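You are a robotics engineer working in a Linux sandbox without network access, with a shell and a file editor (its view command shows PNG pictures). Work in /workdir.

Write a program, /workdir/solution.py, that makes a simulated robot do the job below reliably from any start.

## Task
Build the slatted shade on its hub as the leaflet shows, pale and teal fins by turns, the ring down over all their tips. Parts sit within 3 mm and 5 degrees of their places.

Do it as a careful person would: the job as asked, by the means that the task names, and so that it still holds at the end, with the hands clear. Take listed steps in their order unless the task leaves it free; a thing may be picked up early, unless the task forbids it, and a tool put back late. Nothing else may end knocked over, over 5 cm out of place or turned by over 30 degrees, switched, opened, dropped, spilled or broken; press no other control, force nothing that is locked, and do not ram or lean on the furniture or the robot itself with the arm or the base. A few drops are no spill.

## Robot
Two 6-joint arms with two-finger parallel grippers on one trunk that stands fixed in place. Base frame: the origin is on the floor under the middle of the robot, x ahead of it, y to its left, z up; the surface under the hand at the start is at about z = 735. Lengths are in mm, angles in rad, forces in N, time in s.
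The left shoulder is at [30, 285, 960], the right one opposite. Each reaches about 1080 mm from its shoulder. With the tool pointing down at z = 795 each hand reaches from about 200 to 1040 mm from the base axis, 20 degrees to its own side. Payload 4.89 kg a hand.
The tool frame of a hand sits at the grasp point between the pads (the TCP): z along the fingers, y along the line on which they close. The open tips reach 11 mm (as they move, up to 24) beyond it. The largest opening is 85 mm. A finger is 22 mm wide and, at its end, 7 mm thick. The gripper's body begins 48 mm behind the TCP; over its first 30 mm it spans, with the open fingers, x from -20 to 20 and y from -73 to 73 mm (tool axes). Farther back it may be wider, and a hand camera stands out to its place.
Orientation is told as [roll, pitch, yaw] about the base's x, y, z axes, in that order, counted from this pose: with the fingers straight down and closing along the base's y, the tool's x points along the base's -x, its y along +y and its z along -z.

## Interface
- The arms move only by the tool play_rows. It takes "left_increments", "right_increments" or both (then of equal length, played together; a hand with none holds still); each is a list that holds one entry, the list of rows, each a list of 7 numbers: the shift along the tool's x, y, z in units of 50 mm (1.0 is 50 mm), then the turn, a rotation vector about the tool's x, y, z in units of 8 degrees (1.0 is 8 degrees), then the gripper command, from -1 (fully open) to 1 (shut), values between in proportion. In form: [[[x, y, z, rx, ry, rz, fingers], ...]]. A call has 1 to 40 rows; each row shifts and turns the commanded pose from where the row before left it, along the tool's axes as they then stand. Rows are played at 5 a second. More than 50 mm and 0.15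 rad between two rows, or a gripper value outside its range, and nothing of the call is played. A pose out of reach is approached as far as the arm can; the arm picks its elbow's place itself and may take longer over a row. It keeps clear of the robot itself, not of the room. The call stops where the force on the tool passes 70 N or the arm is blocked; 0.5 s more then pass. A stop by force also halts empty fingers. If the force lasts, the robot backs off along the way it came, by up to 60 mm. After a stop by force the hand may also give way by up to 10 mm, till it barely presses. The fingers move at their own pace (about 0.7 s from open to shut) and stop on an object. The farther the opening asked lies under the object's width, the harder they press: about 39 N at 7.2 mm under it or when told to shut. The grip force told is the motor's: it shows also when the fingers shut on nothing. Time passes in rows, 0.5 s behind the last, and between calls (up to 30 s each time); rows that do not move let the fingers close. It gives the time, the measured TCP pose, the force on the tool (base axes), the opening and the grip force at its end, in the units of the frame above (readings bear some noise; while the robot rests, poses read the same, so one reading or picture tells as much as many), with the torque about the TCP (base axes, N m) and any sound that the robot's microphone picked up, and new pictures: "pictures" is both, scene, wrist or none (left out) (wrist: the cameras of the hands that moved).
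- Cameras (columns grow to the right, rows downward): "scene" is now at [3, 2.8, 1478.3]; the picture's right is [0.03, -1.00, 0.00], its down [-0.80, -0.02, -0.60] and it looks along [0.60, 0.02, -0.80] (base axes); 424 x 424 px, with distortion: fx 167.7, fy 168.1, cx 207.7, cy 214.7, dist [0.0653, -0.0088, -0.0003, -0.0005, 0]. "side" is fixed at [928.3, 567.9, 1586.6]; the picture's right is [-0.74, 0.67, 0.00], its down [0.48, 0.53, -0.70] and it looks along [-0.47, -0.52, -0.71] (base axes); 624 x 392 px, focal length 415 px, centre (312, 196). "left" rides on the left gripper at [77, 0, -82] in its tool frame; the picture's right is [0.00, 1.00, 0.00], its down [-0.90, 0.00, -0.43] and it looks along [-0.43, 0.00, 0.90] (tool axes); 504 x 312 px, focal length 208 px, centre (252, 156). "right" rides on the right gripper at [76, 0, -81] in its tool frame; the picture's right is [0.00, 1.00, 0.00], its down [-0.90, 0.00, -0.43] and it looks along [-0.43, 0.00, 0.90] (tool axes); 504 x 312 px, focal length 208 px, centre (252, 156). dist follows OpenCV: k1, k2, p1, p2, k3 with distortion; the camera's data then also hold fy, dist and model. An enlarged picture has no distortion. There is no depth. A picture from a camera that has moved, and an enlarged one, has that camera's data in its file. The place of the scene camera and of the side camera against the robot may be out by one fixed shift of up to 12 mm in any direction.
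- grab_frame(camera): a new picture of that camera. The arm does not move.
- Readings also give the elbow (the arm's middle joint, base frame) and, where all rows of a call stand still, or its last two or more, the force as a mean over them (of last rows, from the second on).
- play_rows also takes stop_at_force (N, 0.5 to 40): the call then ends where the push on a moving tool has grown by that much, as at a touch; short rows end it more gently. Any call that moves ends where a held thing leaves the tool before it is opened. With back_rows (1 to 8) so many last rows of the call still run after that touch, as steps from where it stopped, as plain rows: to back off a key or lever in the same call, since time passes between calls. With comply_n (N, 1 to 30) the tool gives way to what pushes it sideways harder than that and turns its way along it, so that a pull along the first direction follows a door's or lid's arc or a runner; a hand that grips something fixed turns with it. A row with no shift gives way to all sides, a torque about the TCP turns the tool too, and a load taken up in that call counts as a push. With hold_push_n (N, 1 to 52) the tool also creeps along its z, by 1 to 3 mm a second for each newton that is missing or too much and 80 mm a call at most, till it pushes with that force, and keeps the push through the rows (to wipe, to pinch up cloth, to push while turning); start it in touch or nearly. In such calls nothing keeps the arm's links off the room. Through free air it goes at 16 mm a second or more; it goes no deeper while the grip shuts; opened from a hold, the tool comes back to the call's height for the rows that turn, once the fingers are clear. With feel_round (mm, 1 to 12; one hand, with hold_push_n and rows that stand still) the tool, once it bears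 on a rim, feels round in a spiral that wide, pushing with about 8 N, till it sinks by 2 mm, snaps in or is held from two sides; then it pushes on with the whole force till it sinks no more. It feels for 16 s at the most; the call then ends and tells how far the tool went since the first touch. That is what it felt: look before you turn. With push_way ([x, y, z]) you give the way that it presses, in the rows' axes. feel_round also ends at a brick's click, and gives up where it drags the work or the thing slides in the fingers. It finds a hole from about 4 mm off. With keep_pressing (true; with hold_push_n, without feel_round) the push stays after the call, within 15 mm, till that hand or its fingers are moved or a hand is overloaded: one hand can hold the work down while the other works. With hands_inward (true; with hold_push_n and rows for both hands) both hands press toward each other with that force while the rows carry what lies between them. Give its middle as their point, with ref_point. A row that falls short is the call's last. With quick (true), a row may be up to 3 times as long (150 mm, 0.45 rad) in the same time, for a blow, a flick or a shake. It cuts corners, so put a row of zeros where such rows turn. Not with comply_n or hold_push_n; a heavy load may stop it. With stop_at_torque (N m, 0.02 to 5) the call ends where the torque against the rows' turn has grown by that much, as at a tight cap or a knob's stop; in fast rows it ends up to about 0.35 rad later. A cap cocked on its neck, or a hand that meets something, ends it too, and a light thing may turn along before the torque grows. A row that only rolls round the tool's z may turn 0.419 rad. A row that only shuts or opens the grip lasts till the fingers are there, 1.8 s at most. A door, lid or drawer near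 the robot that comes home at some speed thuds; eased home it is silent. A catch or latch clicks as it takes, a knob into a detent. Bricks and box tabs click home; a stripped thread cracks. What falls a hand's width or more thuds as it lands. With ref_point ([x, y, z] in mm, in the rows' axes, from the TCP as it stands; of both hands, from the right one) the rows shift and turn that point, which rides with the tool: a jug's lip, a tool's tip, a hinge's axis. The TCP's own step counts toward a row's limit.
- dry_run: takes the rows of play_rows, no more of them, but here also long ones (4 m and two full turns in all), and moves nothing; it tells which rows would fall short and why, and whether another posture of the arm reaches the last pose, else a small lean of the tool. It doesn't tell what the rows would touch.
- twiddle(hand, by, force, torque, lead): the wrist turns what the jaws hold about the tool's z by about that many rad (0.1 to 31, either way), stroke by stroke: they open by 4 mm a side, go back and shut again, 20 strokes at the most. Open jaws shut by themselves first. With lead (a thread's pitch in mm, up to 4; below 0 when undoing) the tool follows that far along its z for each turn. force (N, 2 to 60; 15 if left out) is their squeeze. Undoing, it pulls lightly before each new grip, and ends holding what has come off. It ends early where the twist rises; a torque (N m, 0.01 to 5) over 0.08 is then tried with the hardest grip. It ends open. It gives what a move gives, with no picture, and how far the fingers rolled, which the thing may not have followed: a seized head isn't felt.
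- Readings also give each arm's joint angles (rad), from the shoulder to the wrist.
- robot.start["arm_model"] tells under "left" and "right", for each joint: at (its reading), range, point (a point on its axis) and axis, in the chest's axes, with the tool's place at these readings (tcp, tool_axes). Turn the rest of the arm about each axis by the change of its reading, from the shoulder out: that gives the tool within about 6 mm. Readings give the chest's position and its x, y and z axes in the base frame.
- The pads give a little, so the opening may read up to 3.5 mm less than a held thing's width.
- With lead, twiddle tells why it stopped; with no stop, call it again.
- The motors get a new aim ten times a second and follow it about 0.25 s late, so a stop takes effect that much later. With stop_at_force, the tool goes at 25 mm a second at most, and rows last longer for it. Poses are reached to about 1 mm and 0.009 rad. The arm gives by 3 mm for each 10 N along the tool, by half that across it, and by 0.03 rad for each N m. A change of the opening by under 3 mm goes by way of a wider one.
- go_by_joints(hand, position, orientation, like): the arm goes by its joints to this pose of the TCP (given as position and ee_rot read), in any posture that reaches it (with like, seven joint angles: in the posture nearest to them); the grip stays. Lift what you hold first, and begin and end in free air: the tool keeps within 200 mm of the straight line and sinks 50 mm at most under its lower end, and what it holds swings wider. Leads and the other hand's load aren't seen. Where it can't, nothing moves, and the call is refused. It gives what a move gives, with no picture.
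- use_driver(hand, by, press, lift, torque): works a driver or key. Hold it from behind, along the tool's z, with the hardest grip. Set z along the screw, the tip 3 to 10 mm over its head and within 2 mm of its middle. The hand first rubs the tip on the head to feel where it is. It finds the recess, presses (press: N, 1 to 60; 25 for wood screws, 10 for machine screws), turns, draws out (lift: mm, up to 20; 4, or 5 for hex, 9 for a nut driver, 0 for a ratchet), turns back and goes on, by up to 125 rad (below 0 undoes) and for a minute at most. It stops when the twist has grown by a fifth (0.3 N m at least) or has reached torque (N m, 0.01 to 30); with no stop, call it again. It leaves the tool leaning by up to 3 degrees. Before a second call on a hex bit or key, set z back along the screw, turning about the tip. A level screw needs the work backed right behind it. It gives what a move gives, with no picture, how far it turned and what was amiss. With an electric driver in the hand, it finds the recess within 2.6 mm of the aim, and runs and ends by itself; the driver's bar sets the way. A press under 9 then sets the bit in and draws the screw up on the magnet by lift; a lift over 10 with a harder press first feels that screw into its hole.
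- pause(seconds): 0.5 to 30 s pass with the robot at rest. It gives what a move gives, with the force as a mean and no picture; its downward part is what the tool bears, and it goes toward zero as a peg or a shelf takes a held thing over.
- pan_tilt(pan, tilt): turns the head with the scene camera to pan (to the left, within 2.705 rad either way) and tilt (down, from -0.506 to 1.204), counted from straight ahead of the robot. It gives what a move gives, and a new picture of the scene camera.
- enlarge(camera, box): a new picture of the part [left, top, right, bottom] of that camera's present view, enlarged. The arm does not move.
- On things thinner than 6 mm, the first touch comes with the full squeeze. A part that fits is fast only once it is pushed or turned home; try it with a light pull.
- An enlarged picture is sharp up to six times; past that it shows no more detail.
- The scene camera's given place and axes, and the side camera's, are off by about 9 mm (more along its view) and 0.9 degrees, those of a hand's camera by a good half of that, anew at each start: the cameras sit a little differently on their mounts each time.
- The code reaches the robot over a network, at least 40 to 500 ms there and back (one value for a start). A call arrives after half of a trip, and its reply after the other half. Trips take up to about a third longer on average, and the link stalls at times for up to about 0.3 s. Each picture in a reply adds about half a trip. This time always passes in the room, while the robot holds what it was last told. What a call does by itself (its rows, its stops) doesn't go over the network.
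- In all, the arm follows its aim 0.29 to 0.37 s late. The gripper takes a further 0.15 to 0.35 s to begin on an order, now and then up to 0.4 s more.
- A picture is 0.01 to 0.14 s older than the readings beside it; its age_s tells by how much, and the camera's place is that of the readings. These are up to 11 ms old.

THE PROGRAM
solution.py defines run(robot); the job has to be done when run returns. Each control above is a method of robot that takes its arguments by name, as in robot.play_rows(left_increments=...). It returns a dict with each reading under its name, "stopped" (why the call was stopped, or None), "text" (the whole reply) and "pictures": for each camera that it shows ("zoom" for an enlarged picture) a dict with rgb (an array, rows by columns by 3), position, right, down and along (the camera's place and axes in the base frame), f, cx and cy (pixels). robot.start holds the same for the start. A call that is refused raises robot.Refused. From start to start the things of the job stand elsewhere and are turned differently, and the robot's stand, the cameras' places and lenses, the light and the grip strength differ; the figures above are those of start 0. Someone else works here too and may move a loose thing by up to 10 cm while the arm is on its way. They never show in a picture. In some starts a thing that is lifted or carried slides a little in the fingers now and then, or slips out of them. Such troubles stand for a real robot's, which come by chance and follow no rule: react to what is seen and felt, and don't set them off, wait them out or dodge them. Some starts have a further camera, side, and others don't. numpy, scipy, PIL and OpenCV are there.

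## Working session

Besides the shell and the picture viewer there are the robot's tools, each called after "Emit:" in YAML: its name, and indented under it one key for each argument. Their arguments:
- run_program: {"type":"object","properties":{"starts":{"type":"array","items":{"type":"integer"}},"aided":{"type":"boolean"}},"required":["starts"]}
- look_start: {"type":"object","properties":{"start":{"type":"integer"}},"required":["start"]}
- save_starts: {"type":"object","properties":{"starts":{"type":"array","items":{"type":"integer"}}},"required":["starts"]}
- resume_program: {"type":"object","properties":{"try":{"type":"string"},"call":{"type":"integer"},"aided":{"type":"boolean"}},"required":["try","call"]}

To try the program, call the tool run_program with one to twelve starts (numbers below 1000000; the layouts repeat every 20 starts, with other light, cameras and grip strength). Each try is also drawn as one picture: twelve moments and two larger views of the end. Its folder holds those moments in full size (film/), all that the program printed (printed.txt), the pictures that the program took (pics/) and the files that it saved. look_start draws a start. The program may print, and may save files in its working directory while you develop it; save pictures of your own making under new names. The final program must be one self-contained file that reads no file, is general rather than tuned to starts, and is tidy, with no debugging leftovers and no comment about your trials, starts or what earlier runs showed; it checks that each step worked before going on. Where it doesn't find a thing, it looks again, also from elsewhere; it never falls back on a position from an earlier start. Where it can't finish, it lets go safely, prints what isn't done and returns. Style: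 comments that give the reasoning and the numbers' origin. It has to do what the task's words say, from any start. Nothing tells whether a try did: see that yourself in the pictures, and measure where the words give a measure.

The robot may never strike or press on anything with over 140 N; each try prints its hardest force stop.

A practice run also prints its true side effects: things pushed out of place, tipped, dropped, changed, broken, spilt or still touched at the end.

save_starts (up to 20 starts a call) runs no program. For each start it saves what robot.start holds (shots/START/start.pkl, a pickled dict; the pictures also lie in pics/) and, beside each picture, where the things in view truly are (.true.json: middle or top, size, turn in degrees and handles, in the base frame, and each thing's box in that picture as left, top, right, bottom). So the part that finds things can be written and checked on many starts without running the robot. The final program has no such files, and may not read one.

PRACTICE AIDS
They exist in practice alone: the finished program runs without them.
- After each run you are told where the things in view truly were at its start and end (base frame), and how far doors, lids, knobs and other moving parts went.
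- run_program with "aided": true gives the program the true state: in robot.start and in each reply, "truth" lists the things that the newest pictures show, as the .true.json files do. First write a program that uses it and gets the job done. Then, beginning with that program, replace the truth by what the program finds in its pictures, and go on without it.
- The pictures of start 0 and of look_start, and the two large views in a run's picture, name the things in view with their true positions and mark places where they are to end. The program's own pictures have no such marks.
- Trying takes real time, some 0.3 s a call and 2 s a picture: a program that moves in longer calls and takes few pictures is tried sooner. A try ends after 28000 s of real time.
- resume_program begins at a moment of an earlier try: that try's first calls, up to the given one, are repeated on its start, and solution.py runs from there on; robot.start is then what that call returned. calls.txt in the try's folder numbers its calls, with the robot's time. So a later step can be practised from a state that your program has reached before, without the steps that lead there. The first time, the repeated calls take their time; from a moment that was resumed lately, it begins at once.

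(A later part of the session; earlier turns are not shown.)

Emit:
run_program:
  starts: [207,210,211,212,213,215,216,218,201,209]

```text
start 207: the program ran to its end; ended at 675 s after 307 calls; force stops 0; side effects: none; picture: runs/032_start207/film.png
truly, at the start (base frame, mm): slotted oak hub middle [540.0, 18.0, 750.0], turned 156.0 degrees; pale fin middle [513.0, 401.0, 821.0], turned 0.0 degrees; teal fin middle [513.0, 337.0, 821.0], turned 0.0 degrees; pale fin middle [513.0, 209.0, 821.0], turned 0.0 degrees; teal fin middle [513.0, 273.0, 821.0], turned 0.0 degrees; pale fin middle [513.0, -287.0, 821.0], turned 0.0 degrees; teal fin middle [513.0, -159.0, 821.0], turned 0.0 degrees; pale fin middle [513.0, -223.0, 821.0], turned 0.0 degrees; teal fin middle [513.0, -351.0, 821.0], turned 0.0 degrees; linen liner middle [632.0, 299.0, 796.0], turned -81.0 degrees; slotted oak ring middle [646.0, -255.0, 760.0], turned -90.0 degrees; ring board middle [586.0, -255.0, 747.0], turned -90.0 degrees; liner board middle [586.0, 305.0, 747.0], turned -90.0 degrees
truly, at the end (base frame, mm): slotted oak hub middle [540.0, 18.0, 750.0], turned 156.0 degrees; pale fin middle [602.0, 42.0, 819.0], turned 21.0 degrees; teal fin middle [513.0, -44.0, 819.0], turned -114.0 degrees; pale fin middle [477.0, -6.0, 819.0], turned -159.0 degrees; teal fin middle [566.0, 79.0, 819.0], turned 66.0 degrees; pale fin middle [515.0, 80.0, 819.0], turned 111.0 degrees; teal fin middle [601.0, -9.0, 819.0], turned -24.0 degrees; pale fin middle [564.0, -45.0, 819.0], turned -69.0 degrees; teal fin middle [478.0, 45.0, 819.0], turned 156.0 degrees; linen liner middle [540.0, 18.0, 809.0], turned -78.0 degrees; slotted oak ring middle [540.0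, 18.0, 886.0], turned -69.0 degrees; liner board middle [586.0, 305.0, 747.0], turned -90.0 degrees
The shade is built.

start 210: the program ran to its end; ended at 743 s after 317 calls; force stops 0; side effects: none; picture: runs/032_start210/film.png
truly, at the start (base frame, mm): slotted oak hub middle [605.0, 8.0, 750.0], turned -8.0 degrees; pale fin middle [563.0, 401.0, 821.0], turned 0.0 degrees; teal fin middle [563.0, 337.0, 821.0], turned 0.0 degrees; pale fin middle [563.0, 209.0, 821.0], turned 0.0 degrees; teal fin middle [563.0, 273.0, 821.0], turned 0.0 degrees; pale fin middle [563.0, -290.0, 821.0], turned 1.0 degrees; teal fin middle [561.0, -162.0, 821.0], turned 1.0 degrees; pale fin middle [562.0, -226.0, 821.0], turned 1.0 degrees; teal fin middle [564.0, -354.0, 821.0], turned 1.0 degrees; linen liner middle [686.0, 263.0, 796.0], turned -61.0 degrees; slotted oak ring middle [695.0, -256.0, 760.0], turned -89.0 degrees; ring board middle [635.0, -257.0, 747.0], turned -89.0 degrees; liner board middle [636.0, 305.0, 747.0], turned -90.0 degrees
truly, at the end (base frame, mm): slotted oak hub middle [605.0, 8.0, 750.0], turned -8.0 degrees; pale fin middle [659.0, 48.0, 819.0], turned 37.0 degrees; teal fin middle [596.0, -58.0, 819.0], turned -98.0 degrees; pale fin middle [552.0, -32.0, 819.0], turned -143.0 degrees; teal fin middle [615.0, 74.0, 819.0], turned 82.0 degrees; pale fin middle [565.0, 62.0, 819.0], turned 127.0 degrees; teal fin middle [672.0, -1.0, 819.0], turned -8.0 degrees; pale fin middle [646.0, -45.0, 819.0], turned -53.0 degrees; teal fin middle [539.0, 18.0, 819.0], turned 172.0 degrees; linen liner middle [606.0, 7.0, 809.0], turned -61.0 degrees; slotted oak ring middle [605.0, 9.0, 886.0], turned -53.0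 degrees
The shade is built.

start 211: the program ran to its end; ended at 750 s after 332 calls; force stops 0; side effects: none; picture: runs/032_start211/film.png
truly, at the start (base frame, mm): slotted oak hub middle [620.0, 28.0, 750.0], turned -84.0 degrees; pale fin middle [563.0, 401.0, 821.0], turned 0.0 degrees; teal fin middle [563.0, 337.0, 821.0], turned 0.0 degrees; pale fin middle [563.0, 209.0, 821.0], turned 0.0 degrees; teal fin middle [563.0, 273.0, 821.0], turned 0.0 degrees; pale fin middle [563.0, -287.0, 821.0], turned 0.0 degrees; teal fin middle [563.0, -159.0, 821.0], turned 0.0 degrees; pale fin middle [563.0, -223.0, 821.0], turned 0.0 degrees; teal fin middle [563.0, -351.0, 821.0], turned 0.0 degrees; linen liner middle [693.0, 393.0, 796.0], turned 68.0 degrees; slotted oak ring middle [696.0, -255.0, 760.0], turned -90.0 degrees; ring board middle [636.0, -255.0, 747.0], turned -90.0 degrees; liner board middle [636.0, 305.0, 747.0], turned -90.0 degrees; slatted shade leaflet middle [975.0, 76.0, 868.0], turned -93.0 degrees
truly, at the end (base frame, mm): slotted oak hub middle [621.0, 28.0, 750.0], turned -84.0 degrees; pale fin middle [688.0, 35.0, 819.0], turned 6.0 degrees; teal fin middle [663.0, 80.0, 819.0], turned 51.0 degrees; pale fin middle [554.0, 21.0, 819.0], turned -174.0 degrees; teal fin middle [579.0, -24.0, 819.0], turned -129.0 degrees; pale fin middle [614.0, 95.0, 819.0], turned 96.0 degrees; teal fin middle [673.0, -14.0, 819.0], turned -39.0 degrees; pale fin middle [628.0, -39.0, 819.0], turned -84.0 degrees; teal fin middle [569.0, 70.0, 819.0], turned 141.0 degrees; linen liner middle [622.0, 28.0, 809.0], turned 79.0 degrees; slotted oak ring middle [621.0, 28.0, 886.0], turned -129.0 degrees
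The shade is built.

start 212: the program ran to its end; ended at 691 s after 304 calls; force stops 0; side effects: none; picture: runs/032_start212/film.png
truly, at the start (base frame, mm): slotted oak hub middle [598.0, 50.0, 750.0], turned -96.0 degrees; pale fin middle [563.0, 401.0, 821.0], turned 0.0 degrees; teal fin middle [563.0, 337.0, 821.0], turned 0.0 degrees; pale fin middle [563.0, 209.0, 821.0], turned 0.0 degrees; teal fin middle [563.0, 273.0, 821.0], turned 0.0 degrees; pale fin middle [563.0, -287.0, 821.0], turned 0.0 degrees; teal fin middle [563.0, -159.0, 821.0], turned 0.0 degrees; pale fin middle [563.0, -223.0, 821.0], turned 0.0 degrees; teal fin middle [563.0, -351.0, 821.0], turned 0.0 degrees; linen liner middle [680.0, 242.0, 796.0], turned -135.0 degrees; slotted oak ring middle [696.0, -255.0, 760.0], turned -90.0 degrees; liner board middle [636.0, 305.0, 747.0], turned -90.0 degrees; ring board middle [636.0, -255.0, 747.0], turned -90.0 degrees
truly, at the end (base frame, mm): slotted oak hub middle [598.0, 50.0, 750.0], turned -96.0 degrees; pale fin middle [650.0, 92.0, 819.0], turned 39.0 degrees; teal fin middle [592.0, -17.0, 819.0], turned -96.0 degrees; pale fin middle [547.0, 8.0, 819.0], turned -141.0 degrees; teal fin middle [605.0, 117.0, 819.0], turned 84.0 degrees; pale fin middle [556.0, 102.0, 819.0], turned 129.0 degrees; teal fin middle [665.0, 43.0, 819.0], turned -5.0 degrees; pale fin middle [641.0, -2.0, 819.0], turned -51.0 degrees; teal fin middle [531.0, 57.0, 819.0], turned 174.0 degrees; linen liner middle [599.0, 50.0, 809.0], turned -137.0 degrees; slotted oak ring middle [599.0, 50.0, 886.0], turned -50.0 degrees
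The shade is built.

start 213: the program ran to its end; ended at 785 s after 339 calls; force stops 0; side effects: none; picture: runs/032_start213/film.png
truly, at the start (base frame, mm): slotted oak hub middle [589.0, 47.0, 750.0], turned -87.0 degrees; pale fin middle [563.0, 401.0, 821.0], turned 0.0 degrees; teal fin middle [563.0, 337.0, 821.0], turned 0.0 degrees; pale fin middle [563.0, 209.0, 821.0], turned 0.0 degrees; teal fin middle [563.0, 273.0, 821.0], turned 0.0 degrees; pale fin middle [545.0, -292.0, 821.0], turned -5.0 degrees; teal fin middle [556.0, -164.0, 821.0], turned -5.0 degrees; pale fin middle [550.0, -228.0, 821.0], turned -5.0 degrees; teal fin middle [540.0, -356.0, 821.0], turned -5.0 degrees; linen liner middle [657.0, 184.0, 796.0], turned -172.0 degrees; slotted oak ring middle [680.0, -271.0, 760.0], turned -95.0 degrees; liner board middle [636.0, 305.0, 747.0], turned -90.0 degrees; ring board middle [620.0, -266.0, 747.0], turned -95.0 degrees
truly, at the end (base frame, mm): slotted oak hub middle [589.0, 47.0, 750.0], turned -87.0 degrees; pale fin middle [585.0, 114.0, 819.0], turned 94.0 degrees; teal fin middle [633.0, 97.0, 819.0], turned 49.0 degrees; pale fin middle [656.0, 51.0, 819.0], turned 4.0 degrees; teal fin middle [545.0, -3.0, 819.0], turned -131.0 degrees; pale fin middle [593.0, -20.0, 819.0], turned -86.0 degrees; teal fin middle [639.0, 2.0, 819.0], turned -41.0 degrees; pale fin middle [522.0, 43.0, 819.0], turned -177.0 degrees; teal fin middle [539.0, 91.0, 819.0], turned 139.0 degrees; linen liner middle [590.0, 47.0, 809.0], turned 173.0 degrees; slotted oak ring middle [589.0, 47.0, 886.0], turned -132.0 degrees
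The shade is built.

start 215: the program ran to its end; ended at 773 s after 335 calls; force stops 0; side effects: none; picture: runs/032_start215/film.png
truly, at the start (base frame, mm): slotted oak hub middle [660.0, -14.0, 750.0], turned -95.0 degrees; pale fin middle [563.0, 401.0, 821.0], turned 0.0 degrees; teal fin middle [563.0, 337.0, 821.0], turned 0.0 degrees; pale fin middle [563.0, 209.0, 821.0], turned 0.0 degrees; teal fin middle [563.0, 273.0, 821.0], turned 0.0 degrees; pale fin middle [563.0, -287.0, 821.0], turned 0.0 degrees; teal fin middle [563.0, -159.0, 821.0], turned 0.0 degrees; pale fin middle [563.0, -223.0, 821.0], turned 0.0 degrees; teal fin middle [563.0, -351.0, 821.0], turned 0.0 degrees; linen liner middle [740.0, 353.0, 796.0], turned -153.0 degrees; slotted oak ring middle [696.0, -255.0, 760.0], turned -90.0 degrees; ring board middle [636.0, -255.0, 747.0], turned -90.0 degrees; liner board middle [636.0, 305.0, 747.0], turned -90.0 degrees
truly, at the end (base frame, mm): slotted oak hub middle [660.0, -14.0, 750.0], turned -95.0 degrees; pale fin middle [711.0, 30.0, 819.0], turned 41.0 degrees; teal fin middle [655.0, -81.0, 819.0], turned -94.0 degrees; pale fin middle [609.0, -57.0, 819.0], turned -140.0 degrees; teal fin middle [665.0, 53.0, 819.0], turned 85.0 degrees; pale fin middle [703.0, -65.0, 819.0], turned -50.0 degrees; teal fin middle [727.0, -19.0, 819.0], turned -5.0 degrees; pale fin middle [616.0, 37.0, 819.0], turned 130.0 degrees; teal fin middle [593.0, -9.0, 819.0], turned 176.0 degrees; linen liner middle [659.0, -14.0, 809.0], turned -162.0 degrees; slotted oak ring middle [660.0, -14.0, 886.0], turned -49.0 degrees
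The shade is built.

start 216: the program ran to its end; ended at 783 s after 319 calls; force stops 0; side effects: none; picture: runs/032_start216/film.png
truly, at the start (base frame, mm): slotted oak hub middle [666.0, 25.0, 750.0], turned -90.0 degrees; pale fin middle [563.0, 401.0, 821.0], turned 0.0 degrees; teal fin middle [563.0, 337.0, 821.0], turned 0.0 degrees; pale fin middle [563.0, 209.0, 821.0], turned 0.0 degrees; teal fin middle [563.0, 273.0, 821.0], turned 0.0 degrees; pale fin middle [563.0, -287.0, 821.0], turned 0.0 degrees; teal fin middle [563.0, -159.0, 821.0], turned 0.0 degrees; pale fin middle [563.0, -223.0, 821.0], turned 0.0 degrees; teal fin middle [563.0, -351.0, 821.0], turned 0.0 degrees; linen liner middle [526.0, 88.0, 787.0], turned -145.0 degrees; slotted oak ring middle [696.0, -255.0, 760.0], turned -90.0 degrees; ring board middle [636.0, -255.0, 747.0], turned -90.0 degrees; liner board middle [636.0, 305.0, 747.0], turned -90.0 degrees
truly, at the end (base frame, mm): slotted oak hub middle [666.0, 25.0, 750.0], turned -90.0 degrees; pale fin middle [666.0, 92.0, 819.0], turned 90.0 degrees; teal fin middle [618.0, -23.0, 819.0], turned -135.0 degrees; pale fin middle [733.0, 25.0, 819.0], turned 0.0 degrees; teal fin middle [714.0, 73.0, 819.0], turned 45.0 degrees; pale fin middle [599.0, 25.0, 819.0], turned 180.0 degrees; teal fin middle [714.0, -22.0, 819.0], turned -45.0 degrees; pale fin middle [666.0, -42.0, 819.0], turned -90.0 degrees; teal fin middle [619.0, 72.0, 819.0], turned 135.0 degrees; linen liner middle [666.0, 26.0, 809.0], turned -141.0 degrees; slotted oak ring middle [666.0, 25.0, 886.0], turned -45.0 degrees
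The shade is built.

start 218: the program ran to its end; ended at 1058 s after 401 calls; force stops 0; side effects: none; picture: runs/032_start218/film.png
truly, at the start (base frame, mm): slotted oak hub middle [585.0, 27.0, 750.0], turned -1.0 degrees; pale fin middle [513.0, 401.0, 821.0], turned 0.0 degrees; teal fin middle [513.0, 337.0, 821.0], turned 0.0 degrees; pale fin middle [513.0, 209.0, 821.0], turned 0.0 degrees; teal fin middle [513.0, 273.0, 821.0], turned 0.0 degrees; pale fin middle [499.0, -284.0, 821.0], turned 1.0 degrees; teal fin middle [497.0, -156.0, 821.0], turned 1.0 degrees; pale fin middle [498.0, -220.0, 821.0], turned 1.0 degrees; teal fin middle [500.0, -348.0, 821.0], turned 1.0 degrees; linen liner middle [422.0, 436.0, 792.0], turned -63.0 degrees; slotted oak ring middle [631.0, -250.0, 760.0], turned -89.0 degrees; ring board middle [571.0, -251.0, 747.0], turned -89.0 degrees; liner board middle [586.0, 305.0, 747.0], turned -90.0 degrees
truly, at the end (base frame, mm): slotted oak hub middle [585.0, 27.0, 750.0], turned -1.0 degrees; pale fin middle [586.0, 94.0, 819.0], turned 89.0 degrees; teal fin middle [633.0, 73.0, 819.0], turned 44.0 degrees; pale fin middle [652.0, 25.0, 819.0], turned -1.0 degrees; teal fin middle [537.0, -20.0, 819.0], turned -136.0 degrees; pale fin middle [518.0, 28.0, 819.0], turned 179.0 degrees; teal fin middle [632.0, -22.0, 819.0], turned -46.0 degrees; pale fin middle [584.0, -40.0, 819.0], turned -91.0 degrees; teal fin middle [538.0, 75.0, 819.0], turned 134.0 degrees; linen liner middle [585.0, 26.0, 809.0], turned -65.0 degrees; slotted oak ring middle [585.0, 26.0, 886.0], turned -46.0 degrees; liner board middle [586.0, 305.0, 747.0], turned -90.0 degrees
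The shade is built.

start 201: the program ran to its end; ended at 1095 s after 415 calls; force stops 0; side effects: none; picture: runs/032_start201/film.png
truly, at the start (base frame, mm): slotted oak hub middle [580.0, 30.0, 750.0], turned -121.0 degrees; pale fin middle [563.0, 401.0, 821.0], turned 0.0 degrees; teal fin middle [563.0, 337.0, 821.0], turned 0.0 degrees; pale fin middle [563.0, 209.0, 821.0], turned 0.0 degrees; teal fin middle [563.0, 273.0, 821.0], turned 0.0 degrees; pale fin middle [563.0, -287.0, 821.0], turned 0.0 degrees; teal fin middle [563.0, -159.0, 821.0], turned 0.0 degrees; pale fin middle [563.0, -223.0, 821.0], turned 0.0 degrees; teal fin middle [563.0, -351.0, 821.0], turned 0.0 degrees; linen liner middle [806.0, 256.0, 792.0], turned 104.0 degrees; slotted oak ring middle [696.0, -255.0, 760.0], turned -90.0 degrees; ring board middle [636.0, -255.0, 747.0], turned -90.0 degrees; liner board middle [636.0, 305.0, 747.0], turned -90.0 degrees
truly, at the end (base frame, mm): slotted oak hub middle [580.0, 30.0, 750.0], turned -121.0 degrees; pale fin middle [645.0, 46.0, 819.0], turned 14.0 degrees; teal fin middle [545.0, -27.0, 819.0], turned -121.0 degrees; pale fin middle [515.0, 14.0, 819.0], turned -166.0 degrees; teal fin middle [615.0, 88.0, 819.0], turned 59.0 degrees; pale fin middle [564.0, 95.0, 819.0], turned 104.0 degrees; teal fin middle [638.0, -5.0, 819.0], turned -31.0 degrees; pale fin middle [596.0, -35.0, 819.0], turned -76.0 degrees; teal fin middle [523.0, 65.0, 819.0], turned 149.0 degrees; linen liner middle [580.0, 30.0, 809.0], turned 110.0 degrees; slotted oak ring middle [580.0, 31.0, 886.0], turned -121.0 degrees
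The shade is built.

start 209: the program ran to its end; ended at 761 s after 336 calls; force stops 0; side effects: none; picture: runs/032_start209/film.png
truly, at the start (base frame, mm): slotted oak hub middle [726.0, 23.0, 750.0], turned -96.0 degrees; pale fin middle [663.0, 401.0, 821.0], turned 0.0 degrees; teal fin middle [663.0, 337.0, 821.0], turned 0.0 degrees; pale fin middle [663.0, 209.0, 821.0], turned 0.0 degrees; teal fin middle [663.0, 273.0, 821.0], turned 0.0 degrees; pale fin middle [642.0, -288.0, 821.0], turned -2.0 degrees; teal fin middle [646.0, -160.0, 821.0], turned -2.0 degrees; pale fin middle [644.0, -224.0, 821.0], turned -2.0 degrees; teal fin middle [641.0, -352.0, 821.0], turned -2.0 degrees; linen liner middle [861.0, 341.0, 796.0], turned 96.0 degrees; slotted oak ring middle [776.0, -260.0, 760.0], turned -92.0 degrees; ring board middle [716.0, -258.0, 747.0], turned -92.0 degrees; liner board middle [736.0, 305.0, 747.0], turned -90.0 degrees
truly, at the end (base frame, mm): slotted oak hub middle [726.0, 23.0, 750.0], turned -96.0 degrees; pale fin middle [674.0, -19.0, 819.0], turned -141.0 degrees; teal fin middle [792.0, 17.0, 819.0], turned -6.0 degrees; pale fin middle [777.0, 66.0, 819.0], turned 39.0 degrees; teal fin middle [733.0, 90.0, 819.0], turned 84.0 degrees; pale fin middle [768.0, -28.0, 819.0], turned -51.0 degrees; teal fin middle [719.0, -43.0, 819.0], turned -96.0 degrees; pale fin middle [683.0, 75.0, 819.0], turned 129.0 degrees; teal fin middle [659.0, 30.0, 819.0], turned 174.0 degrees; linen liner middle [726.0, 24.0, 809.0], turned 86.0 degrees; slotted oak ring middle [726.0, 23.0, 886.0], turned -141.0 degrees
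The shade is built.
```

```bash
cd /workdir; cmp solution.py old/final_c.py && cmp solution.py runs/032_start209/solution.py && echo same; for s in 207 210 211 212 213 215 216 218 201 209; do echo $s pauses: $(grep pause runs/032_start$s/calls.txt | awk '{print $1"@"$2}'); done
python3 - <<'E'
import numpy as np
D={207:((540,18,156),[(602,42,21),(513,-44,-114),(477,-6,-159),(566,79,66),(515,80,111),(601,-9,-24),(564,-45,-69),(478,45,156)],(540,18),(540,18,-69)),
210:((605,8,-8),[(659,48,37),(596,-58,-98),(552,-32,-143),(615,74,82),(565,62,127),(672,-1,-8),(646,-45,-53),(539,18,172)],(606,7),(605,9,-53)),
211:((621,28,-84),[(688,35,6),(663,80,51),(554,21,-174),(579,-24,-129),(614,95,96),(673,-14,-39),(628,-39,-84),(569,70,141)],(622,28),(621,28,-129)),
212:((598,50,-96),[(650,92,39),(592,-17,-96),(547,8,-141),(605,117,84),(556,102,129),(665,43,-5),(641,-2,-51),(531,57,174)],(599,50),(599,50,-50)),
213:((589,47,-87),[(585,114,94),(633,97,49),(656,51,4),(545,-3,-131),(593,-20,-86),(639,2,-41),(522,43,-177),(539,91,139)],(590,47),(589,47,-132)),
215:((660,-14,-95),[(711,30,41),(655,-81,-94),(609,-57,-140),(665,53,85),(703,-65,-50),(727,-19,-5),(616,37,130),(593,-9,176)],(659,-14),(660,-14,-49)),
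216:((666,25,-90),[(666,92,90),(618,-23,-135),(733,25,0),(714,73,45),(599,25,180),(714,-22,-45),(666,-42,-90),(619,72,135)],(666,26),(666,25,-45)),
218:((585,27,-1),[(586,94,89),(633,73,44),(652,25,-1),(537,-20,-136),(518,28,179),(632,-22,-46),(584,-40,-91),(538,75,134)],(585,26),(585,26,-46)),
201:((580,30,-121),[(645,46,14),(545,-27,-121),(515,14,-166),(615,88,59),(564,95,104),(638,-5,-31),(596,-35,-76),(523,65,149)],(580,30),(580,31,-121)),
209:((726,23,-96),[(674,-19,-141),(792,17,-6),(777,66,39),(733,90,84),(768,-28,-51),(719,-43,-96),(683,75,129),(659,30,174)],(726,24),(726,23,-141))}
for s,(h,f,l,r) in D.items():
    f=np.array(f,float); k=np.rint((f[:,2]-h[2])/45); a=np.radians(h[2]+45*k)
    e=np.hypot(f[:,0]-h[0]-67*np.cos(a),f[:,1]-h[1]-67*np.sin(a)).max(); k=k.astype(int)%8
    print(s,'fin mm %.1f deg %d'%(e,abs(((f[:,2]-h[2])+22.5)%45-22.5).max()),'alternate',len(set(k))==8 and len(set(k[::2]%2))==1,'liner %.1f ring %.1f deg %d'%(np.hypot(l[0]-h[0],l[1]-h[1]),np.hypot(r[0]-h[0],r[1]-h[1]),abs((r[2]-h[2]+22.5)%45-22.5)))
import cv2,glob
ims=[]
for s in D:
    p=sorted(glob.glob(f'runs/032_start{s}/pics/*_zoom.png'))[-1]; im=cv2.resize(cv2.imread(p),(378,234)); cv2.putText(im,str(s),(5,20),0,0.7,(0,0,255),2); ims.append(im)
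cv2.imwrite('/tmp/a.png',np.vstack([np.hstack(ims[:5]),np.hstack(ims[5:])]))
E
```

```text
same
207 pauses:
210 pauses:
211 pauses:
212 pauses:
213 pauses: 295@644.2
215 pauses:
216 pauses:
218 pauses: 120@274.6 147@374.3 169@456.3
201 pauses: 96@226.6 275@713.6 296@796.9
209 pauses:
207 fin mm 1.3 deg 0 alternate True liner 0.0 ring 0.0 deg 0
210 fin mm 0.8 deg 0 alternate True liner 1.4 ring 1.0 deg 0
211 fin mm 0.4 deg 0 alternate True liner 1.0 ring 0.0 deg 0
212 fin mm 1.1 deg 1 alternate True liner 1.0 ring 1.0 deg 1
213 fin mm 0.9 deg 1 alternate True liner 1.0 ring 0.0 deg 0
215 fin mm 1.0 deg 1 alternate True liner 1.0 ring 0.0 deg 1
216 fin mm 0.9 deg 0 alternate True liner 1.0 ring 0.0 deg 0
218 fin mm 0.9 deg 0 alternate True liner 1.0 ring 1.0 deg 0
201 fin mm 0.8 deg 0 alternate True liner 0.0 ring 1.0 deg 0
209 fin mm 1.4 deg 0 alternate True liner 1.0 ring 0.0 deg 0
```

View /tmp/a.png

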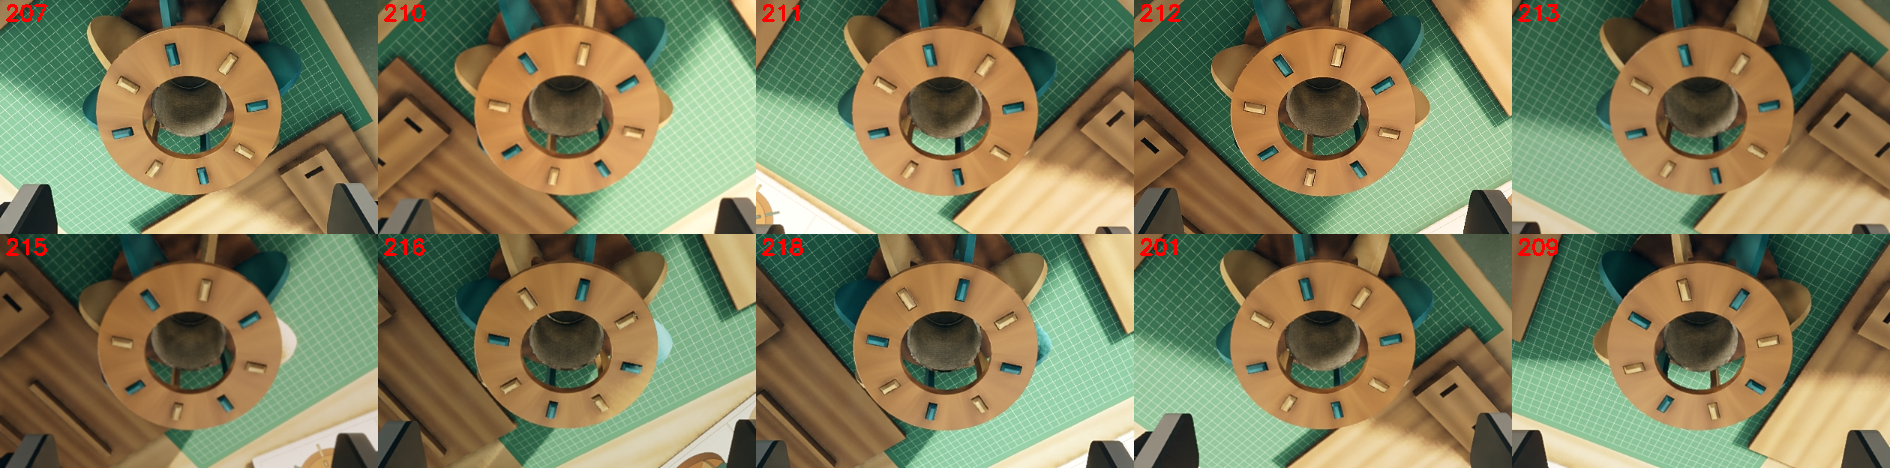

